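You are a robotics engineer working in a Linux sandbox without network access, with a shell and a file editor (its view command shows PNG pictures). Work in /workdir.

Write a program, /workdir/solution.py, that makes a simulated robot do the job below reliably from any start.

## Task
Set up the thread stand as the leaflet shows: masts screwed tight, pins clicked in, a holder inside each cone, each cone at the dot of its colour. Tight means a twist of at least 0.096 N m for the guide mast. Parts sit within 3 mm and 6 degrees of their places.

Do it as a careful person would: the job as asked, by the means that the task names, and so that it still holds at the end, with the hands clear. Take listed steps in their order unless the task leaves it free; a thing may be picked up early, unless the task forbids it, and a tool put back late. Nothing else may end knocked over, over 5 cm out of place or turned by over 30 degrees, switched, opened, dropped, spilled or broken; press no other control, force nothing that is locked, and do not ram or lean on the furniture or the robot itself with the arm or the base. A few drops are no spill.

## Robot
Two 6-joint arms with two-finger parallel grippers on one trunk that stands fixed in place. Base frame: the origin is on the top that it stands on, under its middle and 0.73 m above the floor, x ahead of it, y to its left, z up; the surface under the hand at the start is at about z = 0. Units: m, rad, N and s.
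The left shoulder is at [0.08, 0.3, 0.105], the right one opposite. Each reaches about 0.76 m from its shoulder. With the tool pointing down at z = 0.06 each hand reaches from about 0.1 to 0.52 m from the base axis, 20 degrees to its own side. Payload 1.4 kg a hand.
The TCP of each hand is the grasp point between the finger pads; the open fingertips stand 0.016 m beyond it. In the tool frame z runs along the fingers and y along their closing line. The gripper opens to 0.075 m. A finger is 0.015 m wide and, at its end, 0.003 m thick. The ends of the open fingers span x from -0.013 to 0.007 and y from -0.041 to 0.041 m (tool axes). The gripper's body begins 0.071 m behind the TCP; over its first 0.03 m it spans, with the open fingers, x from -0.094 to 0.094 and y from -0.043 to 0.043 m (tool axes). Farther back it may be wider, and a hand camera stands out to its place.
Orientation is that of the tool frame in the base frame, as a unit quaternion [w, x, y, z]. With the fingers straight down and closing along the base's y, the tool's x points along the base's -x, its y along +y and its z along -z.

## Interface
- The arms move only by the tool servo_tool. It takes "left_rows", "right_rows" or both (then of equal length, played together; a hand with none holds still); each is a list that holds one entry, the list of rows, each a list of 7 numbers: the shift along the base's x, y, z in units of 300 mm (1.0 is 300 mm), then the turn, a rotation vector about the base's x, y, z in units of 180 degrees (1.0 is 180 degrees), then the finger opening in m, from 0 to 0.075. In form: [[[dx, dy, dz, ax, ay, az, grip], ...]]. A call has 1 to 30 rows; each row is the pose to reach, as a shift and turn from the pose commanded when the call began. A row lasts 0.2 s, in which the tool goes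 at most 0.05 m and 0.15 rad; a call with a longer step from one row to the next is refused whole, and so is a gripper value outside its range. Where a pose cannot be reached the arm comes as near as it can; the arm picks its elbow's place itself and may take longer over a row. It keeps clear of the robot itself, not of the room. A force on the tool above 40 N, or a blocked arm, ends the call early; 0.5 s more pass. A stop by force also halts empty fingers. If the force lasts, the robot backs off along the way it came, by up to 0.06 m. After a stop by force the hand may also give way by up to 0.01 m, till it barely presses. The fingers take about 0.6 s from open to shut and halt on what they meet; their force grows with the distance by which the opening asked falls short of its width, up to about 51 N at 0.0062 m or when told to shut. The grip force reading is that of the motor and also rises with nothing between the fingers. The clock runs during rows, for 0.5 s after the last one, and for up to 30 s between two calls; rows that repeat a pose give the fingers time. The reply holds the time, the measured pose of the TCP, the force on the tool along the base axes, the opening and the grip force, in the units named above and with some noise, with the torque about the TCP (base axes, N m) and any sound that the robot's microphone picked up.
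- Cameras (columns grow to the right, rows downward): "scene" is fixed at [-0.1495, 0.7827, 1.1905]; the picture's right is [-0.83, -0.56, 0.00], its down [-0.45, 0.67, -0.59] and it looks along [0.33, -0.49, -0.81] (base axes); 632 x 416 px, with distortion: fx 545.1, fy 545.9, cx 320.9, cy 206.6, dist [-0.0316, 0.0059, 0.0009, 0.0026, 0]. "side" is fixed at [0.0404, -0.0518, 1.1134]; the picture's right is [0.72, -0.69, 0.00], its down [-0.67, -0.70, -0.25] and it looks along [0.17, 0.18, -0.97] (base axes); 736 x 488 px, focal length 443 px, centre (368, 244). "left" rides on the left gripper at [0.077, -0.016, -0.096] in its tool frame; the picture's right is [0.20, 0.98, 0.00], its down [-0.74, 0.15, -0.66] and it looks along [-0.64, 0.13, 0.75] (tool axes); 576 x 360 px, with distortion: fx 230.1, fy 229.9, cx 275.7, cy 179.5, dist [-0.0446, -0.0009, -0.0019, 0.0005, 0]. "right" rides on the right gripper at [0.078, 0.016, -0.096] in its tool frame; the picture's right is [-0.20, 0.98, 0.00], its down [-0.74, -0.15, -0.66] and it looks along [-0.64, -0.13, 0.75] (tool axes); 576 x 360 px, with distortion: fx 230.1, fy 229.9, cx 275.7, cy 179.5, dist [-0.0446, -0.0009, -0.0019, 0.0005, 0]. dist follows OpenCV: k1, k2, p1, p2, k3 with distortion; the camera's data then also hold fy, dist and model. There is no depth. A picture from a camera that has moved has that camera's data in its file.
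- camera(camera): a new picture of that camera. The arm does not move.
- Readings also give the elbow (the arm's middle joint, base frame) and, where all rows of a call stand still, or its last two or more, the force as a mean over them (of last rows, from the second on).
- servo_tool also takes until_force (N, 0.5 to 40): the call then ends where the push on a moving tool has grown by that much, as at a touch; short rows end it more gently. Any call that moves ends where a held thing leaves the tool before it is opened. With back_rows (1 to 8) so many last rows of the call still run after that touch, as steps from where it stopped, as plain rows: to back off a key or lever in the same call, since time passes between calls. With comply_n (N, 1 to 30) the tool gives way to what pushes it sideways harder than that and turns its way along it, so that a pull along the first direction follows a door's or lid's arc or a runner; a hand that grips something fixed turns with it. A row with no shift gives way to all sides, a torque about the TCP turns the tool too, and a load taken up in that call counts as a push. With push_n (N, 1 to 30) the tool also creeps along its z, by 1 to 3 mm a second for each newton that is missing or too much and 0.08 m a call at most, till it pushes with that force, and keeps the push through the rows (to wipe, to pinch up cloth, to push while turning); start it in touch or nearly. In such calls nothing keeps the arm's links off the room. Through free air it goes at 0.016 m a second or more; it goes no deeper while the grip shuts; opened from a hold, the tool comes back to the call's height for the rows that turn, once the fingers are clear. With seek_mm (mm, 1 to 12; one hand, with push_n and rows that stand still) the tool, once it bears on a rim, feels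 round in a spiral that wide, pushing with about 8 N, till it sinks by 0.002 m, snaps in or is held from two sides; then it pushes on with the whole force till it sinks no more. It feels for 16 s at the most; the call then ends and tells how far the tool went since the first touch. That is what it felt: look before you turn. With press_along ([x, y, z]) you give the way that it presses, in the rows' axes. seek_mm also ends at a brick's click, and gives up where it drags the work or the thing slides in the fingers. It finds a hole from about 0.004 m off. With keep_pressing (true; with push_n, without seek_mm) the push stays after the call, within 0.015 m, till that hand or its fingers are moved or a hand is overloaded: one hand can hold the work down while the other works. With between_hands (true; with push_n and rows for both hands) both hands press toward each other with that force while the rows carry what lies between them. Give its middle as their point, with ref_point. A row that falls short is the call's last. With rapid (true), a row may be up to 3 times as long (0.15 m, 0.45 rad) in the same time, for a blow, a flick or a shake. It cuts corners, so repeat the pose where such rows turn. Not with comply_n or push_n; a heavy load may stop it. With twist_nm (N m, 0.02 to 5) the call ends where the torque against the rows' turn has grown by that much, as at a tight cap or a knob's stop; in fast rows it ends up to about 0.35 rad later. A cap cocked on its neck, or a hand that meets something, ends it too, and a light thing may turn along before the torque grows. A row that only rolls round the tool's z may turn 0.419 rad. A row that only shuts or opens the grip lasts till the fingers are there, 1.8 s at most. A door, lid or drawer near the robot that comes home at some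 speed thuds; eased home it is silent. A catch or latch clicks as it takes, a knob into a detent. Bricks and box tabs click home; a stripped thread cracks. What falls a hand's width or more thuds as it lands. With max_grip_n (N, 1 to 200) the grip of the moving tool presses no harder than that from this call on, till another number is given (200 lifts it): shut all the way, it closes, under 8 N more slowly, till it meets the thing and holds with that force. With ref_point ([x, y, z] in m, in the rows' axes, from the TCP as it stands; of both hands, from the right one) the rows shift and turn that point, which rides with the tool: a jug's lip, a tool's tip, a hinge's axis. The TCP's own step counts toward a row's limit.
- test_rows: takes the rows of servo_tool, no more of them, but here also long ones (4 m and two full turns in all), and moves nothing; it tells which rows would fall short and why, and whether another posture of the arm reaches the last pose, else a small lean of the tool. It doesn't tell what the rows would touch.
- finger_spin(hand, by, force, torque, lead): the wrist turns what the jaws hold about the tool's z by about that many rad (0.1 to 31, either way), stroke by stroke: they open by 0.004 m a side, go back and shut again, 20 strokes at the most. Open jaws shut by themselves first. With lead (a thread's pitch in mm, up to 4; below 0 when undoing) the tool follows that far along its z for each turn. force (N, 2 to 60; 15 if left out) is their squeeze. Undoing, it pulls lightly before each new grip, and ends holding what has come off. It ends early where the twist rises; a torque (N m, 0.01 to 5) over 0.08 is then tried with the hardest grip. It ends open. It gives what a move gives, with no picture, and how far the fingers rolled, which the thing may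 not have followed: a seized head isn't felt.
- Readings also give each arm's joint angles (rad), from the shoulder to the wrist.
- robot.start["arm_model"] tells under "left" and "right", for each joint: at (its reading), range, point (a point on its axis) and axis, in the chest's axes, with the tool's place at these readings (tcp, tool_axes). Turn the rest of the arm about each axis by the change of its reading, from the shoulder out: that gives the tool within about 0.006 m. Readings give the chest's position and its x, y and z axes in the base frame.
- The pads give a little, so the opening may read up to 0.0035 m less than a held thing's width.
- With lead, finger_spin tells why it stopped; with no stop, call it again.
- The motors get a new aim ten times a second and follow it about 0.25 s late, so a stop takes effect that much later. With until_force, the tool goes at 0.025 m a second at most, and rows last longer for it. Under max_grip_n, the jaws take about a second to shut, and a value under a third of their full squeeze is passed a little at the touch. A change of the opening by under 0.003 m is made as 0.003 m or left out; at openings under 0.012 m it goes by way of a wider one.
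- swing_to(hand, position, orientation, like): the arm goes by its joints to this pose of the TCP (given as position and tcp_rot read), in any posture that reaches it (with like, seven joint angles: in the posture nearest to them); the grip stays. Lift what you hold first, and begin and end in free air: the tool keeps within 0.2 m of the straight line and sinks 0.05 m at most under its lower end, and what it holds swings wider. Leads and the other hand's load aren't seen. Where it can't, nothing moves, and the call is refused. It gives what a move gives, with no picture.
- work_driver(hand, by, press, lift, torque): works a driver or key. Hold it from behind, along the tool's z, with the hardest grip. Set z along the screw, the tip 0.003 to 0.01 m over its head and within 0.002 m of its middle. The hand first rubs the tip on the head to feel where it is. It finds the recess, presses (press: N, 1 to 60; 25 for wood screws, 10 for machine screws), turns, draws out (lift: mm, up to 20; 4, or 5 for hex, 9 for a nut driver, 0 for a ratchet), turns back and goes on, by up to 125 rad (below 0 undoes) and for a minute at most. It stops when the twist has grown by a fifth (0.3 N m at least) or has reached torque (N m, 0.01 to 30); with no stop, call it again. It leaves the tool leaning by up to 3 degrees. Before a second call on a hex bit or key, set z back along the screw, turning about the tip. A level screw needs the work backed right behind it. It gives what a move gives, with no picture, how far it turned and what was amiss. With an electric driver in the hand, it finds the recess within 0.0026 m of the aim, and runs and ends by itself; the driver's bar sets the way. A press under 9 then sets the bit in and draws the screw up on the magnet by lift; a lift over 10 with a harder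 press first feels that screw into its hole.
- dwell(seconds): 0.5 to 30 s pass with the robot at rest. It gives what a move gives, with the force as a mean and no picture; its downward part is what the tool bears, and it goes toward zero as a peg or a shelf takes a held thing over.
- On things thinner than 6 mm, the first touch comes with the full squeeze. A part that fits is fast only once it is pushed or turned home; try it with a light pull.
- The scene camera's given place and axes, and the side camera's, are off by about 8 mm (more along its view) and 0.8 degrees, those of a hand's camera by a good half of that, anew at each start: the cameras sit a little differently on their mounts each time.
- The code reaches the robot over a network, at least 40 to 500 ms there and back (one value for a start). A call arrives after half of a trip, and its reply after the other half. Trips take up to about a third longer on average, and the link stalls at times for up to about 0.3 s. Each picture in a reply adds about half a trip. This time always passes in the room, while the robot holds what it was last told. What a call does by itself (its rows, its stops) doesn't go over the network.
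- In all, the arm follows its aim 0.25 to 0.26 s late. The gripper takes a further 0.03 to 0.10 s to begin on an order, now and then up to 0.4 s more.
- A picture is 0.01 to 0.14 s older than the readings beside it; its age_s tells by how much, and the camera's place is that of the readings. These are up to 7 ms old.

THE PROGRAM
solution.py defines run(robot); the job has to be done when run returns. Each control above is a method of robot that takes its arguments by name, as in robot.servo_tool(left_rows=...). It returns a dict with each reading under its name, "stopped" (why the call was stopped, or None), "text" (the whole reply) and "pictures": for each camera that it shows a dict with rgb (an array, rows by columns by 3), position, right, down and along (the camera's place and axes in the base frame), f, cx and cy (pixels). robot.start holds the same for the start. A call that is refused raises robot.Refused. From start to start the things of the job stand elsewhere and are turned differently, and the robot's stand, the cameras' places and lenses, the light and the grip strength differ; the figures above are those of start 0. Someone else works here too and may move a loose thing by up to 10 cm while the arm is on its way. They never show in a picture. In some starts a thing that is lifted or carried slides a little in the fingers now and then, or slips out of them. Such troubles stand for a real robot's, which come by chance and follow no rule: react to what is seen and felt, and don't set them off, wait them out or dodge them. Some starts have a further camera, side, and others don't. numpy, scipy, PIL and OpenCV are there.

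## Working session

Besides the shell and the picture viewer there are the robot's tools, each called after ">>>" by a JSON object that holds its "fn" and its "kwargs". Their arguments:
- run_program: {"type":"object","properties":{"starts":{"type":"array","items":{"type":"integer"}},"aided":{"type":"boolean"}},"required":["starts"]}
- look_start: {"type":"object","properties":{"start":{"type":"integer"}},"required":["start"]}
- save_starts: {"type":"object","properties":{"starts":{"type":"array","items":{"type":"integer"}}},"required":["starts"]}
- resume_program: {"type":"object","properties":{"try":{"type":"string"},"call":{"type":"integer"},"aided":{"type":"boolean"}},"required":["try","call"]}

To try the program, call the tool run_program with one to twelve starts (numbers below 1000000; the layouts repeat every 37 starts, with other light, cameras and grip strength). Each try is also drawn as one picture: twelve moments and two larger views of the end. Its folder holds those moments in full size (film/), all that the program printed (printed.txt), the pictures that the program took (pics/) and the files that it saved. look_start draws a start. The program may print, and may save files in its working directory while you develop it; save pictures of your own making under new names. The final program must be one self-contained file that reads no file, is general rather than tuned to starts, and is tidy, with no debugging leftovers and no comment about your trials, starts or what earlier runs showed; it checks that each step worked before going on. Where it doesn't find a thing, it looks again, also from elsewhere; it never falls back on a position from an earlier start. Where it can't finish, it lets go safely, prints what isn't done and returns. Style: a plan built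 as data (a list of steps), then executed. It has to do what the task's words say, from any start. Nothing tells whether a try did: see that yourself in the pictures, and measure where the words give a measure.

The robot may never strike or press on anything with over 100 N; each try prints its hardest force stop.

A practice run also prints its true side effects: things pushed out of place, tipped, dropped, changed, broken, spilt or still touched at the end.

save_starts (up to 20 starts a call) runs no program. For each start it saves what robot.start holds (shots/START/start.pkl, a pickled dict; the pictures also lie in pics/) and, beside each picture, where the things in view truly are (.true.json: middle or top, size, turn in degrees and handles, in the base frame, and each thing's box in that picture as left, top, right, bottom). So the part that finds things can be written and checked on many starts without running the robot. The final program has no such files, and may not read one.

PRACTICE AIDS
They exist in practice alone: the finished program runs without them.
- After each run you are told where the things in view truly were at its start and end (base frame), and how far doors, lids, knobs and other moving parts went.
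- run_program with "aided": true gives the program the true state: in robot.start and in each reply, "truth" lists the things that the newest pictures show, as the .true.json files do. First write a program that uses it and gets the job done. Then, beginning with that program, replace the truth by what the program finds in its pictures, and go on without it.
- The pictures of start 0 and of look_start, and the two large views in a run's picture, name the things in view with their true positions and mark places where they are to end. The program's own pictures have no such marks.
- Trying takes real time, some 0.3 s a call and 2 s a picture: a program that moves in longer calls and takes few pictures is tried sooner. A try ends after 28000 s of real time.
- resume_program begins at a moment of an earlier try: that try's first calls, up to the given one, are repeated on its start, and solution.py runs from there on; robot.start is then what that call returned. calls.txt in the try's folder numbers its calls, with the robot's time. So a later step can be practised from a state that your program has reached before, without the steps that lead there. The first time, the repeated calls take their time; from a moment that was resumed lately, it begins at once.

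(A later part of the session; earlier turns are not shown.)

>>> {"fn": "run_program", "kwargs": {"starts": [86,83,74,76,89,82,100,104], "aided": true}}

```text
start 86: the program ran to its end; ended at 1873 s after 847 calls; force stops 0; side effects: none; picture: runs/035_start86/film.png
truly, at the start (base frame, m): thread stand base middle [0.29, 0.04, 0.025], turned -90.0 degrees; cone holder middle [0.117, -0.201, 0.014], turned -143.0 degrees; thread cone middle [0.393, 0.26, 0.052], turned -23.0 degrees; cone holder middle [0.226, -0.25, 0.023], turned -1.0 degrees; thread cone middle [0.291, 0.422, 0.052], turned 86.0 degrees; cone holder middle [0.133, -0.389, 0.014], turned 141.0 degrees; thread cone middle [0.269, 0.325, 0.052], turned -27.0 degrees; cone holder middle [0.322, -0.217, 0.023], turned -171.0 degrees; thread cone middle [0.417, 0.428, 0.052], turned -114.0 degrees; cone holder middle [0.308, -0.31, 0.023], turned -3.0 degrees; thread cone middle [0.35, 0.355, 0.052], turned -90.0 degrees; thread guide bar middle [0.41, 0.04, 0.021], turned -90.0 degrees; spool pin middle [0.44, -0.185, 0.043], turned -90.0 degrees; spool pin middle [0.44, -0.23, 0.043], turned -90.0 degrees; spool pin middle [0.44, -0.275, 0.043], turned -90.0 degrees; spool pin middle [0.44, -0.32, 0.043], turned -90.0 degrees
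truly, at the end (base frame, m): thread stand base middle [0.291, 0.04, 0.025], turned -90.0 degrees; cone holder middle [0.278, 0.108, 0.041], turned 23.0 degrees; thread cone middle [0.278, 0.176, 0.07], turned 129.0 degrees; cone holder middle [0.279, 0.04, 0.041], turned 150.0 degrees; thread cone middle [0.279, 0.109, 0.07], turned -33.0 degrees; cone holder middle [0.279, -0.097, 0.041], turned -130.0 degrees; thread cone middle [0.28, 0.04, 0.07], turned -71.0 degrees; cone holder middle [0.278, 0.176, 0.041], turned -95.0 degrees; thread cone middle [0.279, -0.026, 0.07], turned 156.0 degrees; cone holder middle [0.279, -0.028, 0.041], turned -123.0 degrees; thread cone middle [0.28, -0.097, 0.07], turned -164.0 degrees; thread guide bar middle [0.333, 0.04, 0.166], turned -90.0 degrees; spool pin middle [0.278, 0.176, 0.049], turned -73.0 degrees; spool pin middle [0.278, 0.108, 0.049], turned -89.0 degrees; spool pin middle [0.278, 0.04, 0.049], turned -136.0 degrees; guide mast middle [0.332, 0.19, 0.102], turned -44.0 degrees
t744 click a pin in (1 of 5): the pin does not find its seat
t1721 put a cone at its dot (5 of 5): the cone has slipped out of the fingers
t1873 undone [] calls 847 real 3184

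start 83: the program ran to its end; ended at 1621 s after 777 calls; force stops 0; side effects: none; picture: runs/035_start83/film.png
truly, at the start (base frame, m): thread stand base middle [0.201, 0.067, 0.025], turned -89.0 degrees; cone holder middle [0.104, -0.19, 0.011], turned -62.0 degrees; thread cone middle [0.401, 0.386, 0.052], turned 53.0 degrees; cone holder middle [0.176, -0.257, 0.023], turned 15.0 degrees; thread cone middle [0.112, 0.458, 0.047], turned -8.0 degrees; cone holder middle [0.204, -0.326, 0.023], turned -169.0 degrees; thread cone middle [0.204, 0.38, 0.052], turned -63.0 degrees; cone holder middle [0.301, -0.169, 0.023], turned 91.0 degrees; thread cone middle [0.384, 0.475, 0.052], turned -90.0 degrees; cone holder middle [0.277, -0.251, 0.023], turned -130.0 degrees; thread cone middle [0.303, 0.437, 0.052], turned -150.0 degrees; thread guide bar middle [0.358, 0.085, 0.021], turned -90.0 degrees; spool pin middle [0.387, -0.14, 0.043], turned -90.0 degrees; spool pin middle [0.386, -0.185, 0.043], turned -90.0 degrees; spool pin middle [0.386, -0.23, 0.043], turned -90.0 degrees; spool pin middle [0.386, -0.275, 0.043], turned -90.0 degrees
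truly, at the end (base frame, m): thread stand base middle [0.202, 0.067, 0.025], turned -90.0 degrees; cone holder middle [0.189, 0.136, 0.041], turned 56.0 degrees; thread cone middle [0.188, 0.201, 0.07], turned 52.0 degrees; cone holder middle [0.19, 0.067, 0.041], turned 110.0 degrees; thread cone middle [0.189, 0.137, 0.07], turned 157.0 degrees; cone holder middle [0.191, -0.069, 0.041], turned 13.0 degrees; thread cone middle [0.19, 0.069, 0.07], turned 147.0 degrees; cone holder middle [0.188, 0.203, 0.041], turned -164.0 degrees; thread cone middle [0.19, 0.0, 0.07], turned 149.0 degrees; cone holder middle [0.19, 0.0, 0.041], turned 78.0 degrees; thread cone middle [0.193, -0.069, 0.07], turned -107.0 degrees; thread guide bar middle [0.244, 0.068, 0.166], turned -90.0 degrees; spool pin middle [0.189, 0.203, 0.049], turned 0.0 degrees; spool pin middle [0.189, 0.135, 0.049], turned -45.0 degrees; spool pin middle [0.19, 0.067, 0.049], turned -75.0 degrees; spool pin middle [0.19, -0.001, 0.049], turned -75.0 degrees
t1620 undone [] calls 777 real 2520

start 74: the program ran to its end; ended at 1887 s after 874 calls; force stops 0; side effects: none; picture: runs/035_start74/film.png
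truly, at the start (base frame, m): thread stand base middle [0.24, 0.04, 0.025], turned -90.0 degrees; cone holder middle [0.165, -0.173, 0.023], turned -15.0 degrees; thread cone middle [0.399, 0.301, 0.052], turned 44.0 degrees; cone holder middle [0.183, -0.247, 0.023], turned 14.0 degrees; thread cone middle [0.246, 0.478, 0.052], turned 127.0 degrees; cone holder middle [0.121, -0.381, 0.018], turned 44.0 degrees; thread cone middle [0.2, 0.312, 0.052], turned -166.0 degrees; cone holder middle [0.25, -0.235, 0.023], turned 149.0 degrees; thread cone middle [0.53, 0.403, 0.02], turned -81.0 degrees; cone holder middle [0.277, -0.291, 0.023], turned -81.0 degrees; thread cone middle [0.313, 0.329, 0.052], turned 144.0 degrees; thread guide bar middle [0.36, 0.04, 0.021], turned -90.0 degrees; spool pin middle [0.39, -0.185, 0.043], turned -90.0 degrees; spool pin middle [0.39, -0.23, 0.043], turned -90.0 degrees; spool pin middle [0.39, -0.275, 0.043], turned -90.0 degrees; spool pin middle [0.39, -0.32, 0.043], turned -90.0 degrees
truly, at the end (base frame, m): thread stand base middle [0.24, 0.04, 0.025], turned -90.0 degrees; cone holder middle [0.229, 0.176, 0.041], turned -83.0 degrees; thread cone middle [0.231, 0.176, 0.07], turned 131.0 degrees; cone holder middle [0.227, 0.04, 0.041], turned 108.0 degrees; thread cone middle [0.226, 0.109, 0.07], turned -4.0 degrees; cone holder middle [0.227, -0.096, 0.041], turned 131.0 degrees; thread cone middle [0.227, 0.038, 0.07], turned 60.0 degrees; cone holder middle [0.227, 0.108, 0.041], turned 151.0 degrees; thread cone middle [0.213, -0.223, 0.029], turned -133.0 degrees; cone holder middle [0.228, -0.028, 0.041], turned 102.0 degrees; thread cone middle [0.226, -0.096, 0.07], turned 71.0 degrees; thread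 guide bar middle [0.282, 0.04, 0.166], turned -90.0 degrees; spool pin middle [0.228, 0.176, 0.049], turned -65.0 degrees; spool pin middle [0.228, 0.108, 0.049], turned -43.0 degrees; spool pin middle [0.228, 0.04, 0.049], turned -73.0 degrees; spool pin middle [0.228, -0.028, 0.049], turned -133.0 degrees
t1105 put a holder on its pin (5 of 5): no grasp reaches the holder
t1157 put a holder on its pin (5 of 5): the right arm did not get through
t1289 put a cone at its dot (2 of 5): something is no longer where it was
t1522 put a cone at its dot (2 of 5): the cone has slipped out of the fingers
t1632 put a cone at its dot (3 of 5): the cone does not find its seat
t1887 undone ['put a cone at its dot (2 of 5)'] calls 874 real 2859

start 76: the program ran to its end; ended at 1486 s after 727 calls; force stops 0; side effects: none; picture: runs/035_start76/film.png
truly, at the start (base frame, m): thread stand base middle [0.29, 0.09, 0.025], turned -90.0 degrees; cone holder middle [0.14, -0.121, 0.014], turned 147.0 degrees; thread cone middle [0.465, 0.328, 0.052], turned 146.0 degrees; cone holder middle [0.068, -0.164, 0.014], turned 11.0 degrees; thread cone middle [0.193, 0.444, 0.052], turned 131.0 degrees; cone holder middle [0.172, -0.336, 0.018], turned 74.0 degrees; thread cone middle [0.24, 0.332, 0.052], turned 57.0 degrees; cone holder middle [0.317, -0.16, 0.023], turned -100.0 degrees; thread cone middle [0.436, 0.424, 0.052], turned 13.0 degrees; cone holder middle [0.31, -0.206, 0.023], turned -126.0 degrees; thread cone middle [0.337, 0.351, 0.052], turned -167.0 degrees; thread guide bar middle [0.41, 0.09, 0.021], turned -90.0 degrees; spool pin middle [0.44, -0.135, 0.043], turned -90.0 degrees; spool pin middle [0.44, -0.18, 0.043], turned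 -90.0 degrees; spool pin middle [0.44, -0.225, 0.043], turned -90.0 degrees; spool pin middle [0.44, -0.27, 0.043], turned -90.0 degrees
truly, at the end (base frame, m): thread stand base middle [0.29, 0.09, 0.025], turned -90.0 degrees; cone holder middle [0.279, 0.226, 0.041], turned -122.0 degrees; thread cone middle [0.28, 0.225, 0.07], turned 161.0 degrees; cone holder middle [0.278, 0.022, 0.041], turned 117.0 degrees; thread cone middle [0.277, 0.159, 0.07], turned -33.0 degrees; cone holder middle [0.277, -0.046, 0.041], turned -151.0 degrees; thread cone middle [0.277, 0.092, 0.07], turned -61.0 degrees; cone holder middle [0.278, 0.159, 0.041], turned -99.0 degrees; thread cone middle [0.277, 0.023, 0.07], turned -61.0 degrees; cone holder middle [0.278, 0.091, 0.041], turned -109.0 degrees; thread cone middle [0.276, -0.047, 0.07], turned -91.0 degrees; thread guide bar middle [0.332, 0.09, 0.166], turned -90.0 degrees; spool pin middle [0.279, 0.226, 0.049], turned 0.0 degrees; spool pin middle [0.279, 0.158, 0.049], turned -104.0 degrees; spool pin middle [0.278, 0.09, 0.049], turned -87.0 degrees; spool pin middle [0.278, 0.022, 0.049], turned -135.0 degrees
t1486 undone [] calls 727 real 2406

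start 89: the program ran to its end; ended at 1539 s after 708 calls; force stops 0; side effects: none; picture: runs/035_start89/film.png
truly, at the start (base frame, m): thread stand base middle [0.28, 0.019, 0.025], turned -88.0 degrees; cone holder middle [0.156, -0.229, 0.011], turned 101.0 degrees; thread cone middle [0.434, 0.339, 0.052], turned 164.0 degrees; cone holder middle [0.236, -0.284, 0.023], turned 99.0 degrees; thread cone middle [0.19, 0.512, 0.02], turned -174.0 degrees; cone holder middle [0.255, -0.381, 0.023], turned -71.0 degrees; thread cone middle [0.222, 0.268, 0.052], turned 140.0 degrees; cone holder middle [0.339, -0.223, 0.023], turned 24.0 degrees; thread cone middle [0.449, 0.427, 0.052], turned 123.0 degrees; cone holder middle [0.321, -0.276, 0.023], turned 21.0 degrees; thread cone middle [0.317, 0.37, 0.052], turned 18.0 degrees; thread guide bar middle [0.4, 0.023, 0.021], turned -88.0 degrees; spool pin middle [0.436, -0.201, 0.043], turned -88.0 degrees; spool pin middle [0.437, -0.246, 0.043], turned -88.0 degrees; spool pin middle [0.439, -0.291, 0.043], turned -88.0 degrees; spool pin middle [0.44, -0.336, 0.043], turned -88.0 degrees
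truly, at the end (base frame, m): thread stand base middle [0.28, 0.019, 0.025], turned -88.0 degrees; cone holder middle [0.267, 0.086, 0.041], turned -124.0 degrees; thread cone middle [0.435, 0.339, 0.052], turned 164.0 degrees; cone holder middle [0.27, -0.049, 0.041], turned -108.0 degrees; thread cone middle [0.268, 0.086, 0.07], turned 50.0 degrees; thread cone middle [0.267, 0.02, 0.07], turned 37.0 degrees; cone holder middle [0.264, 0.155, 0.041], turned -21.0 degrees; thread cone middle [0.271, -0.05, 0.07], turned 4.0 degrees; cone holder middle [0.268, 0.019, 0.041], turned -97.0 degrees; thread cone middle [0.272, -0.119, 0.07], turned -29.0 degrees; thread guide bar middle [0.4, 0.023, 0.021], turned -88.0 degrees; spool pin middle [0.264, 0.155, 0.049], turned -27.0 degrees; spool pin middle [0.267, 0.086, 0.049], turned -25.0 degrees; spool pin middle [0.268, 0.019, 0.049], turned -131.0 degrees; guide mast middle [0.318, 0.17, 0.102], turned -41.0 degrees; guide mast middle [0.079, 0.026, 0.009], turned -4.0 degrees
t498 screw a mast tight (2 of 2): the mast does not find its seat
t586 screw a mast tight (2 of 2): the mast is no longer where it was
t663 screw a mast tight (2 of 2): the mast cannot be set down as it is held
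t1538 put a cone at its dot (5 of 5): the cone is no longer where it was
t1538 put a cone at its dot (5 of 5): no cone for this seat is found
t1538 put the guide bar on the masts (1 of 1): what the guide bar goes on is not in its place
t1538 take the hands clear: the left arm finds no free way
t1538 undone ['screw a mast tight (2 of 2)', 'put a cone at its dot (5 of 5)', 'put the guide bar on the masts (1 of 1)', 'take the hands clear'] calls 708 real 2558

start 82: the program ran to its end; ended at 1760 s after 792 calls; force stops 0; side effects: none; picture: runs/035_start82/film.png
truly, at the start (base frame, m): thread stand base middle [0.258, 0.257, 0.025], turned 92.0 degrees; cone holder middle [0.091, -0.111, 0.014], turned 73.0 degrees; thread cone middle [0.456, 0.412, 0.052], turned 2.0 degrees; cone holder middle [0.24, -0.125, 0.023], turned -90.0 degrees; thread cone middle [0.236, 0.575, 0.052], turned -15.0 degrees; cone holder middle [0.198, -0.223, 0.023], turned -155.0 degrees; thread cone middle [0.272, 0.494, 0.052], turned 76.0 degrees; cone holder middle [0.313, -0.066, 0.023], turned -58.0 degrees; thread cone middle [0.408, 0.696, 0.02], turned 7.0 degrees; cone holder middle [0.314, -0.195, 0.023], turned 31.0 degrees; thread cone middle [0.354, 0.547, 0.052], turned -50.0 degrees; thread guide bar middle [0.41, 0.19, 0.021], turned -90.0 degrees; spool pin middle [0.44, -0.035, 0.043], turned -90.0 degrees; spool pin middle [0.44, -0.08, 0.043], turned -90.0 degrees; spool pin middle [0.44, -0.125, 0.043], turned -90.0 degrees; spool pin middle [0.44, -0.17, 0.043], turned -90.0 degrees
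truly, at the end (base frame, m): thread stand base middle [0.257, 0.257, 0.025], turned 93.0 degrees; cone holder middle [0.268, 0.257, 0.041], turned 42.0 degrees; thread cone middle [0.274, 0.123, 0.07], turned -71.0 degrees; cone holder middle [0.266, 0.327, 0.041], turned 94.0 degrees; thread cone middle [0.272, 0.191, 0.07], turned -162.0 degrees; cone holder middle [0.275, 0.123, 0.041], turned 42.0 degrees; thread cone middle [0.267, 0.256, 0.07], turned 8.0 degrees; cone holder middle [0.262, 0.394, 0.041], turned 138.0 degrees; thread cone middle [0.266, 0.328, 0.07], turned -44.0 degrees; cone holder middle [0.272, 0.191, 0.041], turned 94.0 degrees; thread cone middle [0.262, 0.394, 0.07], turned -78.0 degrees; thread guide bar middle [0.215, 0.256, 0.166], turned -88.0 degrees; spool pin middle [0.262, 0.394, 0.049], turned -42.0 degrees; spool pin middle [0.266, 0.326, 0.049], turned 32.0 degrees; spool pin middle [0.269, 0.258, 0.049], turned -12.0 degrees; spool pin middle [0.272, 0.19, 0.05], turned -57.0 degrees
t909 click a pin in (4 of 5): the pin does not find its seat
t1694 put the guide bar on the masts (1 of 1): the guide bar is not down on both pegs
t1760 undone [] calls 792 real 2886

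start 100: the program ran to its end; ended at 3186 s after 1340 calls; force stops 0; side effects: none; picture: runs/035_start100/film.png
truly, at the start (base frame, m): thread stand base middle [0.244, 0.13, 0.025], turned 90.0 degrees; cone holder middle [0.197, -0.131, 0.023], turned 102.0 degrees; thread cone middle [0.577, 0.406, 0.02], turned 88.0 degrees; cone holder middle [0.24, -0.175, 0.023], turned -90.0 degrees; thread cone middle [0.273, 0.509, 0.052], turned -5.0 degrees; cone holder middle [0.198, -0.287, 0.023], turned 80.0 degrees; thread cone middle [0.237, 0.416, 0.052], turned -106.0 degrees; cone holder middle [0.352, -0.138, 0.023], turned -22.0 degrees; thread cone middle [0.425, 0.503, 0.052], turned 144.0 degrees; cone holder middle [0.348, -0.219, 0.023], turned 139.0 degrees; thread cone middle [0.35, 0.455, 0.052], turned -90.0 degrees; thread guide bar middle [0.41, 0.14, 0.021], turned -90.0 degrees; spool pin middle [0.44, -0.085, 0.043], turned -90.0 degrees; spool pin middle [0.44, -0.13, 0.043], turned -90.0 degrees; spool pin middle [0.44, -0.175, 0.043], turned -90.0 degrees; spool pin middle [0.44, -0.22, 0.043], turned -90.0 degrees
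truly, at the end (base frame, m): thread stand base middle [0.244, 0.13, 0.025], turned 90.0 degrees; cone holder middle [0.256, 0.063, 0.041], turned -153.0 degrees; thread cone middle [0.577, 0.406, 0.02], turned 88.0 degrees; cone holder middle [0.257, 0.131, 0.041], turned -78.0 degrees; thread cone middle [0.256, 0.063, 0.07], turned -143.0 degrees; cone holder middle [0.198, -0.287, 0.023], turned 80.0 degrees; thread cone middle [0.256, 0.131, 0.07], turned 147.0 degrees; cone holder middle [0.256, 0.199, 0.041], turned 5.0 degrees; thread cone middle [0.425, 0.503, 0.052], turned 143.0 degrees; cone holder middle [0.256, -0.005, 0.041], turned -178.0 degrees; thread cone middle [0.35, 0.455, 0.052], turned -90.0 degrees; thread guide bar middle [0.202, 0.13, 0.166], turned -90.0 degrees; spool pin middle [0.256, 0.198, 0.049], turned -32.0 degrees; spool pin middle [0.257, 0.13, 0.049], turned -74.0 degrees; spool pin middle [0.256, -0.005, 0.049], turned 63.0 degrees; spool pin middle [0.44, -0.22, 0.043], turned -90.0 degrees
t766 click a pin in (1 of 5): something is no longer where it was
t904 click a pin in (1 of 5): the pin does not find its seat
t954 click a pin in (1 of 5): the pin is no longer where it was
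t1375 click a pin in (2 of 5): the left arm did not get through
t1939 put a holder on its pin (1 of 5): what the holder goes on is not in its place
t2239 put a cone at its dot (1 of 5): the cone is no longer where it was
t2689 put a cone at its dot (1 of 5): no cone for this seat is found
t3113 put a cone at its dot (5 of 5): what the cone goes on is not in its place
t3186 undone ['click a pin in (1 of 5)', 'put a holder on its pin (1 of 5)', 'put a cone at its dot (1 of 5)', 'put a cone at its dot (4 of 5)', 'put a cone at its dot (5 of 5)'] calls 1340 real 3797

start 104: the program ran to its end; ended at 2212 s after 1031 calls; force stops 2, the hardest at 43 N; side effects: none; picture: runs/035_start104/film.png
truly, at the start (base frame, m): thread stand base middle [0.29, -0.11, 0.025], turned -90.0 degrees; cone holder middle [0.158, -0.351, 0.011], turned -84.0 degrees; thread cone middle [0.452, 0.184, 0.052], turned 8.0 degrees; cone holder middle [0.24, -0.425, 0.023], turned -90.0 degrees; thread cone middle [0.255, 0.401, 0.02], turned 9.0 degrees; cone holder middle [0.05, -0.497, 0.014], turned -119.0 degrees; thread cone middle [0.276, 0.119, 0.052], turned 139.0 degrees; cone holder middle [0.341, -0.36, 0.023], turned 21.0 degrees; thread cone middle [0.395, 0.28, 0.052], turned 4.0 degrees; cone holder middle [0.33, -0.46, 0.023], turned -90.0 degrees; thread cone middle [0.328, 0.204, 0.052], turned 41.0 degrees; thread guide bar middle [0.41, -0.11, 0.021], turned -90.0 degrees; spool pin middle [0.44, -0.335, 0.043], turned -90.0 degrees; spool pin middle [0.44, -0.38, 0.043], turned -90.0 degrees; spool pin middle [0.44, -0.425, 0.043], turned -90.0 degrees; spool pin middle [0.44, -0.47, 0.043], turned -90.0 degrees
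truly, at the end (base frame, m): thread stand base middle [0.291, -0.11, 0.025], turned -90.0 degrees; cone holder middle [0.28, -0.246, 0.041], turned 14.0 degrees; thread cone middle [0.28, 0.025, 0.07], turned 29.0 degrees; thread cone middle [0.281, -0.041, 0.07], turned -163.0 degrees; cone holder middle [0.28, -0.177, 0.041], turned 47.0 degrees; thread cone middle [0.279, -0.109, 0.07], turned 113.0 degrees; thread cone middle [0.28, -0.176, 0.07], turned -82.0 degrees; thread cone middle [0.281, -0.245, 0.07], turned -14.0 degrees; thread guide bar middle [0.405, -0.114, 0.021], turned -87.0 degrees; spool pin middle [0.278, 0.026, 0.049], turned -28.0 degrees; spool pin middle [0.279, -0.042, 0.049], turned 109.0 degrees; spool pin middle [0.279, -0.11, 0.049], turned -50.0 degrees; spool pin middle [0.279, -0.178, 0.049], turned 19.0 degrees; spool pin middle [0.28, -0.246, 0.049], turned -28.0 degrees; guide mast middle [0.332, 0.041, 0.102], turned -55.0 degrees; guide mast middle [0.334, -0.259, 0.102], turned -147.0 degrees
t973 put a holder on its pin (2 of 5): something is no longer where it was
t1470 put a cone at its dot (4 of 5): the fingers did not close on the part
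t1501 put a cone at its dot (4 of 5): the cone has slipped out of the fingers
t1747 put the guide bar on the masts (1 of 1): the guide bar does not find its seat
t1960 put the guide bar on the masts (1 of 1): the guide bar is no longer where it was
t2212 undone ['put the guide bar on the masts (1 of 1)'] calls 1031 real 3666
```

```bash
cd /workdir; cat tmp/lg.sh; cat tmp/sum.py; cd tmp; python3 sum.py 035 | cut -c1-250
```

```text
#!/bin/bash
# lg.sh RUN from to [grep -v pattern]: part of a log
awk -v a="== $2 " -v b="== $3 " 'index($0,a)==1{p=1} index($0,b)==1{p=0} p' /workdir/runs/$1*/log.txt | grep -v "^   part" | grep -Ev "${4:-NOTHING}" | sed -E 's/ +/ /g; s/\[ /[/g; s/ \([0-9.]+s\)//; s/ ax\[-?0\. -?0\. 100\.\]//' | cut -c1-150
# per step: time, calls, pecks
import sys,re,glob
for d in sorted(glob.glob(f'/workdir/runs/{sys.argv[1]}*/log.txt')):
    out=[]; n=0; cur=None
    for l in open(d):
        if l.startswith('== '):
            if cur is not None: out.append(f'{cur}:{n}'+'!'*min(tr,9))
            cur=l.split()[1]; n=0; tr=0
        n+=' peck foot' in l or ' dab foot' in l
        if l.startswith('!!!') and 'goes on' not in l: tr+=1
    print(d.split('/')[-2],*out)
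035_start100 0:0 1:7 2:10 3:53!!!!!! 4:4!! 5:7!! 6:22!!!! 7:8 8:0 9:3 10:3 11:4 12:3 13:0!!!!!! 14:3 15:4 16:0!!!!!! 17:0 18:4 19:0 20:0
035_start104 0:0 1:18 2:4 3:13 4:4 5:4 6:3 7:5 8:3 9:3! 10:4 11:3! 12:4 13:4 14:3! 15:3 16:3!! 17:3 18:131!!!!!! 19:0 20:0
035_start74 0:0 1:5 2:4 3:8 4:4 5:3 6:7 7:4 8:3 9:3 10:3 11:3 12:3!!!! 13:3 14:0!!!!!! 15:17! 16:4 17:4 18:3 19:0 20:0
035_start76 0:0 1:3 2:9 3:9 4:7 5:3 6:3 7:4 8:3 9:3 10:3 11:3 12:8 13:3 14:3 15:3 16:3 17:3 18:3 19:0 20:0
035_start82 0:0 1:5 2:3 3:3 4:6 5:3 6:30! 7:6 8:3 9:3 10:3 11:3 12:4 13:3 14:3 15:4 16:3 17:3 18:8! 19:0 20:0
035_start83 0:0 1:4 2:5 3:4 4:4 5:4 6:4 7:11 8:4 9:3 10:4 11:4 12:4 13:4 14:4 15:3 16:4 17:3 18:3 19:0 20:0
035_start86 0:0 1:11 2:3 3:58!! 4:4 5:14 6:22 7:10 8:3 9:4 10:9 11:3 12:3 13:3 14:3 15:3 16:3 17:3! 18:3 19:0 20:0
035_start89 0:0 1:12 2:30!!!!!! 3:4 4:16 5:5 6:4 7:3 8:4 9:4 10:3 11:3 12:3 13:3 14:3 15:4 16:3 17:0!!!!!! 18:0 19:0 20:0!!!!!!
```

```bash
cd /workdir; cat src/k_skills.py
```

```text
# ---------------------------------------------------------------- handling the parts

TIGHT = 0.13
# A part is home within HOME of its seat's level, and is led BEARING below that. A dab comes down by DAB.
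HOME, BEARING, DAB = 3.7 * MM, 4 * MM, 12 * MM
RUN_UP = 0.014


class Fitter(Stock):
    """Picks parts up, seats them and fastens them."""

    def __init__(self, robot):
        super().__init__(robot)
        self.planner = Planner(self.world, self.finder)

    def open(self, arm, opening):
        if abs(arm.grip - opening) > MM or abs(arm.stance.opening - opening) > 4 * MM:
            arm.hold(1, opening)

    def close(self, arm, width, squeeze, askew=0.0):
        arm.hold(2, 0, max_grip_n=squeeze)
        if not max(3 * MM, width - 6 * MM) < arm.stance.opening < width + 4 * MM + 0.02 * askew:
            raise Trouble("the fingers did not close on the part")

    def watch(self, arm, part, views):
        """Correct the pose of the part that the hand is going for."""
        views.append(self.look(arm))
        if not (part.seat and part.shape in RODS):
            self.finder.fit(views, part, 1.5 * MM)
            good, in_sight, _ = support(views[-1:], part.signs, part.colour, part.pose[None], 2)[:, 0]
            if in_sight > 60 and good < 0.2 * in_sight:
                part.sureness = 0
        if min(other.sureness for other in self.world.parts) == 0:
            raise Trouble("something is no longer where it was")

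    def pick(self, arm, part, grip, views):
        handling = HANDLING[part.shape]
        self.open(arm, handling.opening)
        self.travel(arm, arm.solve(part.pose @ grip @ handling.way_out(grip)))
        self.watch(arm, part, views)
        arm.way_out = handling.way_out(grip)
        arm.glide(part.pose @ grip, 0.008, rest=1)
        self.watch(arm, part, views)
        arm.settle(part.pose @ grip, 1.5 * MM, PAD, 3)
        if part.shape in RODS and part.lying:
            under = carry(part.pose, carry(grip, PAD) * Z)[2] - part.shape.radius(0) - 2 * MM
            arm.glide(moved(arm.tool, Z * min(under - carry(arm.tool, FINGERTIP[1:4] * [1, 0, 1])[:, 2].min(), 0)), 3 * MM)
        self.close(arm, 2 * part.shape.radius(carry(grip, PAD)[2]), handling.squeeze, abs(grip[0 if part.shape is BAR else 2, 1]))
        arm.take(part, centred(part.shape, inverse(arm.tool) @ part.pose))
        arm.way_out, arm.clear_level = None, arm.tool[2, 3] + part.mouth + LIFT
        part.seat, part.mouth, part.fastened, part.propped = None, 0, False, False
        self.withdraw(arm)

    def holding(self, arm, place, offsets):
        """The tool's poses that hold the part at these offsets from a place."""
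        return moved(place.now(self.locator) @ inverse(arm.in_hand), offsets)

    def offset(self, arm, place):
        return (arm.tool @ arm.in_hand - place.now(self.locator))[:3, 3]

    def best_offset(self, arm, place, offsets, wanted):
        """Of the offsets from a place that are wanted most, a near one that leaves the arm room."""
        postures = arm.solve(self.holding(arm, place, offsets))
        gaps = np.where(arm.room(postures) > 0.03, self.room(arm).gaps(np.nan_to_num(postures))[:, 0], -1)
        return offsets[np.argmax(wanted + 300 * np.minimum(gaps, 6 * MM) - 3 * length(offsets - self.offset(arm, place)))]

    def touch_off(self, arm, seat):
        """Feel how far a rod sticks out of the fingers, on the plate beside its seat."""
        middle, above = seat.now(self.locator)[:3, 3], Z * (seat.mouth + LIFT)
        level = Z * (PLATE_TOP - middle[2])
        spots = circle(12) * (arm.held.shape.radius(0) + 9 * MM) + level + 6 * MM * Z
        spot = self.best_offset(arm, seat, spots, within(self.locator.plate, PLATE_HALF, middle + spots, -0.01)) * [1, 1, 0]
        arm.glide(self.holding(arm, seat, spot + above))
        arm.glide(self.holding(arm, seat, spot + level - 6 * MM * Z), 0.008)
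        arm.take(arm.held, arm.in_hand @ frame(Z * (level - self.offset(arm, seat))))
        arm.glide(self.holding(arm, seat, spot + above))
        arm.check_hold()

    def show_foot(self, arm, seat):
        """Hold a rod where its foot shows against a plain ground: a mast's over the mat, a pin's over the plate."""
        locator, foot = self.locator, TELLTALES[arm.held.shape][0]
        offsets = lattice(span(0.042, 0.007), span(0.042, 0.007), [seat.mouth + LIFT])
        tools = self.holding(arm, seat, offsets)
        eyes = (tools @ locator.mount(arm.hand))[:, None, :3, 3]
        halo = np.concatenate([circle(8) * (foot.radius(0) + 3 * MM) + Z * z for z in (-4 * MM, 0, foot.height)])
        sights = carry(tools @ arm.in_hand, halo) - eyes
        ground = eyes + sights * (PLATE_TOP - eyes[..., 2:]) / sights[..., 2:]
        plain = within(locator.plate, PLATE_HALF, ground)
        if arm.held.shape is MAST:
            plain = ~plain
        else:
            plain &= length(ground[:, :, None] - carry(locator.plate, np.r_[HOLES, DOTS, STUDS])).min(2) > 8 * MM
        arm.glide(self.holding(arm, seat, self.best_offset(arm, seat, offsets, 2 * plain.mean(1))))

    def regard(self, arm):
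        """See how the part lies in the fingers: as a rule within its play, at times slid or pivoted well beyond."""
        shape, view = arm.held.shape, copy.copy(self.look(arm))
        view.depth = view.depth_to_held
        arm.take(arm.held, pose_in_hand(view, arm.tool, arm.held, arm.in_hand, self.chance))

    def put(self, arm, wanted):
        """Bring the part that the hand holds down on one of these places, or else on free ground. Gives the place."""
        part, (place, in_hand) = arm.held, self.planner.place_for(arm, wanted)
        arm.take(part, in_hand)
        above = Z * (place.mouth + LIFT)
        self.travel(arm, arm.solve(self.holding(arm, place, above)))
        arm.clear_level, arm.heard_click = self.holding(arm, place, above)[2, 3], False
        if part.shape in RODS and place.on_plate:
            self.touch_off(arm, place)
            self.show_foot(arm, place)
        self.regard(arm)
        if place.mouth:
            self.peck(arm, place)
        else:
            self.lower(arm, place, 0 * Z)
        if part.shape is BAR and place.on_plate:
            self.regard(arm)
            ends = BAR.rods()[0, :6].reshape(2, 3)
            if length(carry(inverse(place.now(self.locator)) @ arm.tool @ arm.in_hand, ends)[:, :2] - ends[:, :2]).max() > 4 * MM:
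                raise Trouble("the guide bar is not down on both pegs")
        return place

    def lower(self, arm, place, aside):
        """Take the part down step by step for as long as it follows, most gently at first."""
        goal = first = self.offset(arm, place)[2]
        for step in itertools.chain([4 * MM] * 2, itertools.repeat(9 * MM)):
            goal = max(goal - step, -BEARING)
            arm.glide(self.holding(arm, place, aside * (1 + max(goal, 0) / max(first, MM)) / 2 + goal * Z), step / 2.2)
            arm.check_hold()
            if goal == -BEARING or self.offset(arm, place)[2] - goal > step + MM:
                return

    def dab(self, arm, seat, aim):
        """Lift the part and bring it slowly down to this offset from its seat; gives where it got to.

        Each joint comes from the same side every time, so that friction leaves the same miss.
        """
        here = self.offset(arm, seat)
        way = np.r_[[here + Z * max(aim[2] + DAB - here[2], 0)], aim + np.outer(np.linspace(DAB, 0, 8), Z)]
        lifted, *descent = arm.solve(self.holding(arm, seat, way))
        turns = descent[-1] - descent[0]
        run_up = np.where(abs(turns) > 0.004, np.sign(turns), [1, 1, 1, 1, -1, 1]) * np.maximum(RUN_UP - abs(turns), 0)
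        arm.follow([lifted, *(descent[0] - np.outer([1, 1, 0.5], run_up)), *descent], rest=1)
        arm.check_hold()
        return self.offset(arm, seat)

    def peck(self, arm, seat):
        """Dab the part's foot where its seat most likely is, until it is home.

        Dabs in the air tell first how the arm misses. The part may catch at more than one level
        on its way; at each the search begins anew.
        """
        capture = HANDLING[arm.held.shape].capture
        steps = span(np.clip(4.5 * capture, 6 * MM, 9 * MM), MM / 4)
        grid = lattice(steps, steps, [0])
        likely = (1 + (length(grid) ** 2 + (grid @ arm.tool[:3, 1]) ** 2) / (1.3 * capture) ** 2) ** -2
        odds, level, stray, hover = likely, seat.mouth, 0 * Z, Z * (seat.mouth + 4 * MM)
        arm.glide(self.holding(arm, seat, hover + Z * (LIFT - 4 * MM)))
        for gain in (1, 0.6, 0.5):
            miss = self.dab(arm, seat, hover + stray) - hover
            stray = np.clip(stray - gain * miss, -4 * MM, 4 * MM)
            if gain < 1 and length(miss[:2]) < MM:
                break
        for _ in range(24 if capture < 1.5 * MM else 10):
            aim = grid[cv2.GaussianBlur(odds.reshape(len(steps), -1), (0, 0), 1 + capture / MM).argmax()]
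            here = self.dab(arm, seat, aim + stray + Z * (level - 3.5 * MM))
            landed = here * [1, 1, 0]
            stray = np.clip(stray - 0.35 * (landed - aim), -5 * MM, 5 * MM)
            if here[2] < level - 1.7 * MM:
                self.lower(arm, seat, landed + stray * [1, 1, 0])
                here = self.offset(arm, seat)
            astray = length(here[:2]) > capture + 6 * MM or arm.held.shape is MAST and here[2] < -0.7 * FASTENING_TRAVEL
            if here[2] < level - 8 * MM and astray:
                break
            if here[2] < HOME:
                return
            odds = odds if abs(here[2] - level) < 4 * MM else likely
            odds, level = odds * (1 - 0.85 / (1 + (length(grid - landed) / capture) ** 6)), here[2]
        raise Trouble(f"the {arm.held.shape.name} does not find its seat")

    def click(self, arm):
        """Press the pin that stands in its hole until it snaps in; tells whether it did."""
        for force in (6, 10, 14, 18, 23, 28):
            if not arm.heard_click:
                arm.follow(arm.solve(moved(arm.tool, -2 * MM * Z))[None], 1, force=-force * Z, point=arm.in_hand[:3, 3])
        return arm.heard_click

    def release(self, arm, place, sunk=0.0):
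        part, handling = arm.held, HANDLING[arm.held.shape]
        arm.glide(arm.tool)
        part.pose = moved(place.now(self.locator), -sunk * Z if place.on_plate else self.offset(arm, place) * [1, 1, 0])
        if part.upright and not place.on_plate:
            part.pose = self.finder.rested(part.shape, part.middle, np.eye(4))
        part.mouth = place.mouth + sunk
        if place.on_plate:
            part.seat, part.local = place, inverse(self.locator.plate) @ part.pose
        arm.way_out = handling.way_out(inverse(arm.in_hand))
        arm.take(None, None)
        arm.hold(1, handling.opening)
        self.withdraw(arm)

    def let_go(self, arm):
        """Set down what the hand holds: on free ground, or failing that on whatever is under it."""
        with contextlib.suppress(Trouble):
            self.release(arm, self.put(arm, []))
        if arm.held and arm.has_hold():
            place = Place(self.finder.rested(arm.held.shape, arm.held.middle, frame(0 * Z, arm.held.pose[:3, :3])))
            self.lower(arm, place, 0 * Z)
            self.release(arm, place)

    def screw(self, mast):
        """Turn the mast that stands on its stud, stroke by stroke, until it resists with more than TIGHT.

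        The fingers slip on it before the thread can come to harm.
        """
        arm, grips, door = self.planner.screwing(mast)
        handling = HANDLING[MAST]

        def stroke(grips, **options):
            reply = arm.follow(arm.solve(mast.seat.now(self.locator) @ grips), rapid=True, **options)
            if reply["stopped"]:
                raise Trouble("the hand is stopped at the mast")
            return reply[arm.hand + "_moment"][2]

        self.open(arm, handling.opening)
        self.travel(arm, arm.solve(mast.seat.now(self.locator) @ grips[door] @ frame(handling.retreat)))
        self.look(arm)
        arm.way_out = frame(handling.retreat)
        arm.glide(mast.seat.now(self.locator) @ grips[door], 0.01)
        stroke(grips[door::-1])
        self.look(arm)
        idle, turned, resisted = stroke(grips), 0, 0
        while resisted < 2 and turned < 9:
            stroke(grips[::-1])
            self.close(arm, 2 * MAST.radius(0.09), 40 if turned < 5.6 else 200)
            torque = stroke(grips, force=-1.5 * Z, point=PAD) - idle
            resisted = resisted + 1 if torque > TIGHT else 0
            turned += (len(grips) - 1) / 36
            arm.glide(arm.tool)
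            arm.hold(1, handling.opening)
        stroke(grips[door:][::-1])
        self.withdraw(arm)
        self.locator.loosen_plate(MM, 0.005)
        if resisted < 2:
            raise Trouble("the mast does not get tight")
        mast.local, mast.fastened = moved(mast.seat.pose, -FASTENING_TRAVEL * Z), True


def pose_in_hand(view, tool, part, in_hand, chance):
    shape, signs, play = part.shape, TELLTALES[part.shape], HANDLING[part.shape].play
    firmness = max(2, support([view], signs, part.colour, (tool @ in_hand)[None])[1, 0] / 30)
    along = in_hand[:3, 0 if shape is BAR else 2]
    ways = np.r_[np.c_[[np.cross(Y, along), Y, along], np.zeros((3, 3))], np.c_[np.zeros((2, 3)), [Y, np.cross(Y, along)]]]

    def moves(steps):
        return tool @ nudge(frame(PAD), steps @ ways) @ frame(-PAD) @ in_hand

    (steady, merit), (slid, other_merit) = (best_pose([view], signs, part.colour, moves, spreads, chance, firmness)
                                            for spreads in (play, play * [2.5, 1, 2.5, 3, 1]))
    return inverse(tool) @ (slid if other_merit > merit + 0.1 * abs(merit) + 2 * firmness else steady)


def centred(shape, in_hand):
    """The pose that a part takes between the fingers when they close on it."""
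    axis = in_hand[:3, 2]
    facing = in_hand[:3, 1] * np.sign(in_hand[1, 1]) if shape is BAR else unit(Y - axis * axis[1])
    in_hand = nudge(frame(PAD), np.r_[0 * Z, np.cross(facing, Y)]) @ frame(-PAD) @ in_hand
    return moved(in_hand, -Y * in_hand[1, 3])
```

```bash
cd /workdir/tmp; ./lg.sh 035_start89 2 3 | cut -c1-140 | head -150
```

```text
== 2 screw a mast tight (2 of 2) call 139 t378 real 550 cpu 25 mem 264
 first_leg -> right lean 26 at [0. -0. 90.] skew 0.00 to [332.4 -126.9 31. ] goal
 [139 t378] pick right mast[472.6 -42.6 9. ] s0.80
 v24 r t396 eye [433 -134 171] doubt 6>4.5 plate 86/87 mat 98/126 
 watch -> mast[473.5 -43. 9. ] s0.80
 v25 r t398 eye [428 -152 141] doubt 5>3.6 plate 94/97 mat 95/117 
 watch -> mast[471.9 -46. 9. ] s0.80
 settle -> 1.8
 close -> w 15.0 of 15.0
 pick -> foot[35. 0. 84.2] ax[-43.6 0. -90. ] w15.0
 [151 t405] put right
 place_for -> wanted
 touch_off -> foot[34.9 0. 84. ] ax[-43.6 0. -90. ] w15.0
 [156 t415] regard foot[34.9 0. 84. ] ax[-43.6 0. -90. ] w15.0
 v26 r t415 eye [237 -159 194] doubt 4>1.8 plate 138/139 mat 178/198 
 truth: held believed [56.6 -135.6 103.5]
 regard -> foot[33. 1.4 84.9] ax[-42. -1.5 -90.7] w15.0
 dab foot [43.2 -150.6 18.6] aim [42. -150. 18.] F [2.4, 1.8, 1.2]
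 dab foot [40.8 -150.6 18.4] aim [40.8 -149.4 17.4] F [2.5, 1.6, 2.2]
 dab foot [41.5 -150.2 17.9] aim [41.6 -149. 17.1] F [4.8, 1.7, 1.6]
 dab foot [42.1 -149.3 14.3] aim [41.9 -148.9 9.7] F [1.3, 0.4, 7.4]
 dab foot [41.3 -151.2 14.5] aim [41.3 -149.7 10. ] F [1.4, 0.4, 8.2]
 dab foot [42.1 -149.9 14. ] aim [42.6 -149.2 10.2] F [1.5, 0.3, 6.7]
 dab foot [44.8 -148.2 14.3] aim [43.6 -148.6 9.7] F [1.7, 1.6, 8.0]
 dab foot [42.9 -150.9 14.2] aim [43.2 -149.5 10. ] F [1.8, 0.3, 7.6]
 dab foot [39.4 -150.3 14.4] aim [40.4 -149.2 9.9] F [0.3, 0.0, 8.1]
 dab foot [43.9 -149.3 14.2] aim [43.8 -148.4 10.1] F [0.5, -0.9, 5.8]
 dab foot [40.3 -149.3 14.4] aim [40.9 -148.8 9.9] F [1.1, -0.4, 8.6]
 dab foot [43.2 -147.9 14.1] aim [42.8 -147.2 10.1] F [1.3, 0.2, 8.3]
 dab foot [40.4 -151.6 14.5] aim [40.3 -150.9 9.8] F [0.7, 0.1, 6.9]
 dab foot [40.9 -148. 14.4] aim [41.3 -147.2 10.2] F [1.8, 1.2, 7.1]
 dab foot [45. -150.4 14.2] aim [44.4 -149.8 10.2] F [0.8, 1.0, 6.9]
 dab foot [39.4 -151.5 14.5] aim [41.1 -149.6 9.9] F [1.6, -0.2, 7.4]
 dab foot [42.3 -150.3 14.6] aim [41.8 -149.1 10.2] F [1.8, 1.2, 7.9]
 dab foot [41.3 -152.8 14.4] aim [42.4 -151.4 10.3] F [1.4, -0.5, 6.9]
 dab foot [43.5 -151.4 14.3] aim [43.9 -150.8 10.1] F [2.0, 1.0, 7.2]
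 dab foot [42.4 -149.1 14.2] aim [41.5 -149.2 10. ] F [1.8, 1.4, 7.5]
 dab foot [40.8 -150.4 14.3] aim [40.7 -149.6 9.9] F [2.3, 1.0, 8.5]
 dab foot [41.4 -146.3 14.3] aim [42. -146.3 10. ] F [1.7, 0.6, 7.8]
 dab foot [39.1 -153.4 8.9] aim [39.3 -152.7 10. ] F [0.4, 0.1, 1.9]
 glide foot [39.2 -152.7 5.9] aim [40.4 -151.7 4.9] F [-0.3, -0.6, 2.0]
 glide foot [39.6 -152.3 2.6] aim [40.7 -151.4 0.9] F [-0.7, -0.9, 2.2]
 glide foot [39.8 -152.5 1. ] aim [40.7 -151.4 -0. ] F [-0.4, -1.2, 2.0]
!!! screw a mast tight (2 of 2): the mast does not find its seat
 [185 t499] put right
 place_for -> wanted
 touch_off -> foot[32.9 1.4 84.7] ax[-42. -1.5 -90.7] w15.0
 [190 t506] regard foot[32.9 1.4 84.7] ax[-42. -1.5 -90.7] w15.0
 v27 r t506 eye [236 -178 196] doubt 2>1.7 plate 138/142 mat 175/198 
 truth: held believed [55.5 -156.4 104. ]
 regard -> foot[29.2 -0.5 86.3] ax[-38.6 0.5 -92.2] w15.0
 dab foot [41.5 -150.2 17.6] aim [42. -150. 18.] F [3.2, 1.5, 1.7]
 dab foot [41.6 -150.1 20.8] aim [42.5 -149.8 18.4] F [2.9, 1.5, 1.4]
 dab foot [42.2 -150.4 8.3] aim [42.7 -149.7 9.2] F [-0.2, -0.6, 0.9]
 glide foot [43.3 -150.5 4.6] aim [42.5 -150. 4.3] F [0.5, 0.0, 1.8]
 glide foot [42.6 -150.3 1.1] aim [42.4 -150. 0.3] F [0.6, -0.3, 2.8]
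 glide foot [42.4 -150.1 1. ] aim [42.4 -150. 0. ] F [-0.8, -0.2, 0.9]
!!! screw a mast tight (2 of 2): the mast does not find its seat
 [199 t523] put right
 place_for -> wanted
 touch_off -> foot[29.1 -0.5 86.2] ax[-38.6 0.5 -92.2] w15.0
 [204 t530] regard foot[29.1 -0.5 86.2] ax[-38.6 0.5 -92.2] w15.0
 v28 r t530 eye [239 -179 201] doubt 2>1.5 plate 151/155 mat 179/201 
 truth: held believed [56.1 -156.9 104.2]
 regard -> foot[29.6 -0.4 86. ] ax[-39.2 0.4 -92. ] w15.0
 dab foot [42.5 -150.5 20.1] aim [42. -150. 18.] F [2.8, 1.4, 2.1]
 dab foot [40.3 -150.5 14.8] aim [41.5 -149.5 15.9] F [3.6, 2.3, 1.7]
 dab foot [41.5 -149.7 19.4] aim [42.5 -149.2 17.9] F [2.7, 0.9, 1.4]
 dab foot [42.2 -150.9 7.7] aim [42.8 -149.4 9.7] F [1.6, 0.3, 2.3]
 glide foot [41.1 -151.2 2. ] aim [42.5 -150. 3.7] F [4.6, 1.9, 0.9]
 glide foot [41.4 -151.8 0.1] aim [42.5 -150. -0. ] F [3.2, 3.0, 2.8]
!!! screw a mast tight (2 of 2): the mast does not find its seat
 [213 t550] put right
 place_for -> OTHER [153.3 -72.1 0. ]
 [214 t553] regard foot[29.6 -0.4 86. ] ax[-39.2 0.4 -92. ] w15.0
 v29 r t553 eye [105 -181 158] doubt 2>2.0 plate 140/141 mat 37/56 
 truth: held believed [-135.9 -91.3 61.9]
 regard -> foot[29.9 -1.6 85.8] ax[-39.4 1.7 -91.9] w15.0
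 glide foot [-134.5 -90.6 -15.8] aim [-135.3 -90.1 -17.1] F [-1.2, 0.9, 2.4]
 glide foot [-135.5 -89.1 -19.7] aim [-135.3 -90.1 -21.1] F [1.5, 2.7, 2.0]
 glide foot [-135.5 -90.1 -26.2] aim [-135.3 -90.1 -30.1] F [1.3, 2.8, 4.6]
 glide foot [-135. -90.1 -26.1] aim [-135.3 -90.1 -31. ] F [-0.9, -2.5, 7.6]
 put -> off [0.3 0. 0.9] 0.9] [0.5 -0. -0.2]
 [219 t559] release off [0.3 0. 0.9]
 first_leg -> right lean 10 at [-0. 0. 90.] skew 0.00 to [332.3 -126.7 31. ] goal
 [222 t563] inspect mast[153.2 -71.9 0. ] s0.80
 v30 r t567 eye [119 -180 231] doubt 2>1.6 plate 208/208 mat 180/205 
 v31 r t572 eye [149 37 242] doubt 3>1.8 plate 168/168 mat 153/176 
 refind -> False mast[153.2 -71.9 0. ] s0.80
 v32 r t580 eye [264 -123 241] doubt 2>1.5 plate 212/212 mat 131/137 
 refind -> False mast[153.2 -71.9 0. ] s0.80
 v33 r t586 eye [-12 -63 247] doubt 2>2.1 plate 189/189 mat 84/87 
 refind -> False mast[153.2 -71.9 0. ] s0.80
 [231 t586] lose mast[153.2 -71.9 0. ] s0.80
 inspect -> 0 mast[153.2 -71.9 0. ] s0.80
!!! screw a mast tight (2 of 2): the mast is no longer where it was
 v34 r t589 eye [28 -122 241] doubt 2>1.9 plate 129/129 mat 137/144 
 v35 r t593 eye [157 49 256] doubt 2>1.8 plate 176/176 mat 156/168 
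 v36 r t603 eye [290 -113 235] doubt 2>1.4 plate 302/303 mat 89/90 
 [238 t603] add mast[50.7 -44.7 8.5] ax[31. 95. -1.] s0.81
 [238 t603] inspect mast[50.7 -44.7 8.5] ax[31. 95. -1.] s0.81
 v37 r t623 eye [27 36 241] doubt 2>2.2 plate 47/47 mat 26/26 
 v38 r t633 eye [236 -33 191] doubt 2>1.7 plate 64/64 mat 46/46 
 refind -> True mast[48.3 -44.9 8.5] ax[33. 94. -1.] s0.81
 inspect -> 2 mast[48.3 -44.9 8.5] ax[33. 94. -1.] s1.00
 first_leg -> right lean 96 at [-10.8 -2.9 87.2] skew -0.00 FETCH
 [244 t633] inspect mast[48.3 -44.9 8.5] ax[33. 94. -1.] s1.00
 v39 r t637 eye [243 -11 199] doubt 2>1.8 plate 46/46 mat 61/63 
 v40 r t646 eye [13 80 241] doubt 2>2.2 plate 44/44 mat 94/96 
 refind -> True mast[49.7 -44.6 8.5] ax[32. 95. -1.] s1.00
 inspect -> 2 mast[49.7 -44.6 8.5] ax[32. 95. -1.] s1.00
 first_leg -> right lean 105 at [-11.5 0. 102.5] skew -0.24 FETCH
 [249 t646] pick right mast[49.7 -44.6 8.5] ax[32. 95. -1.] s1.00
 v41 r t653 eye [50 -60 127] doubt 2>2.0 plate 125/127 mat 28/30 
 watch -> mast[50.4 -43.1 8.5] ax[32. 95. -1.] s1.00
 v42 r t656 eye [53 -48 92] doubt 2>2.1 plate 84/86 mat 20/25 
 watch -> mast[50.9 -42.3 8.5] ax[32. 95. -1.] s1.00
 settle -> 1.5
 close -> w 15.0 of 15.0
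 pick -> foot[99. 0. -17.9] ax[-96.2 -0.2 27.2] w15.0
 [258 t663] put right
!!! screw a mast tight (2 of 2): the mast cannot be set down as it is held
 [258 t663] put right
!!! screw a mast tight (2 of 2): the mast cannot be set down as it is held
 [258 t663] put right
 glide foot [-213.6 -59.5 -8.7] aim [-212.9 -59.9 -10.1] F [0.5, -0.8, 2.0]
 glide foot [-213.6 -58.6 -12.7] aim [-212.9 -59.9 -14.1] F [-0.5, -0.6, 1.1]
 glide foot [-212.9 -59.7 -18.5] aim [-212.9 -59.9 -21.4] F [-0.1, 1.3, 4.8]
 [261 t667] release off [0. 0.2 -1.1]
```

```bash
cd /workdir/tmp; cat sv.py; cat hs.py | head -30; python3 sv.py 035_start89 3 1.0 24 25 26 27 28 29
```

```text
# show views with the believed parts: sv.py RUN cols scale idx[:x,y,z,w,h]...
from dv import *
run,cols,sc=sys.argv[1],int(sys.argv[2]),float(sys.argv[3]); SH={s.name:s for s in(MAST,PIN,HOLDER,CONE,BAR,RACK)}
ims=[]
for a in sys.argv[4:]:
    i,*c=a.split(':'); v=load(glob.glob(f'/workdir/runs/{run}*/v{int(i):03d}.pkl')[0]); pts=[]
    P=[(SH[n],T) for n,T,_ in v.parts]; held=None
    if v.held: held=(SH[v.held[0]],v.tool@v.held[1]); P=[p for p in P if not(p[0] is held[0] and length((p[1]-held[1])[:3,3])<.012)]
    def out(s,T): p,pc,_=s.outline(carry(inverse(T),v.eye)[None]); return carry(T,p[0][length(pc[0])>0])
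    pts=[np.concatenate([out(*p) for p in P]+[np.zeros((0,3))]),out(*held) if held else [],carry(v.plate,np.concatenate([STUDS+Z*.014,HOLES]))]
    pts=[p[(p-v.eye)@v.pose[:3,2]>0.01] if len(p) else p for p in pts]
    if c and c[0][0]=='n': pts=[]; c=[c[0][1:]] if c[0][1:] else []
    if c:
        c=[float(x) for x in c[0].split(',')]; cen=np.array(c[:3])/1000 if len(c)==5 else c[:2]; im=crop(v,cen,c[-2],c[-1],sc,pts)
    else: im=crop(v,(288,180),576,360,sc,pts)
    cv2.putText(im,i,(4,16),0,.55,(255,255,0),2); ims.append(im)
sheet(ims,cols)
import sys,re,glob
nums=lambda s:[float(x) for x in re.findall(r'-?\d+\.?\d*',s)]
for d in sorted(glob.glob(f'/workdir/runs/{sys.argv[1]}*/log.txt')):
    L=open(d).read().split('\n')
    for i,l in enumerate(L):
        if re.search(r'\] pick \w+ '+sys.argv[2],l):
            o=[d.split('/')[-2][-2:],l.split(' pick ')[1][0],'z%.0f'%nums(l.split(sys.argv[2])[1])[2]]; k=0; seen=0
            for m in L[i+1:i+70]:
                if '] pick' in m or m.startswith('==') : break
                if 'pick ->' in m: n=nums(m); o.append(f'foot {n[0]:.1f},{n[2]:.1f} ax{n[3]:.0f} w{n[6]}')
                if 'touch_off ->' in m and not k: n=nums(m); o.append(f'touch {n[2]:.1f}')
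                if 'truth: held' in m and not seen and 'foot' in o[-1]+o[-2]:
                    n=nums(m); b=n[:3]; t=re.search(sys.argv[2]+r'(\[.*?\])t(\d+)',m); seen=1
                    if t: o.append('T-B '+','.join(f'{a-c:.1f}' for a,c in zip(nums(t[1]),b))+' t'+t[2])
                if 'regard ->' in m and not k: n=nums(m); o.append(f'reg {n[0]:.1f},{n[1]:.1f},{n[2]:.1f} ax{n[3]:.0f}')
                if 'peck foot' in m:
                    k+=1
                    if k==2: o.append(f'z2 {nums(m)[2]}')
            print(*o,'n',k)
```

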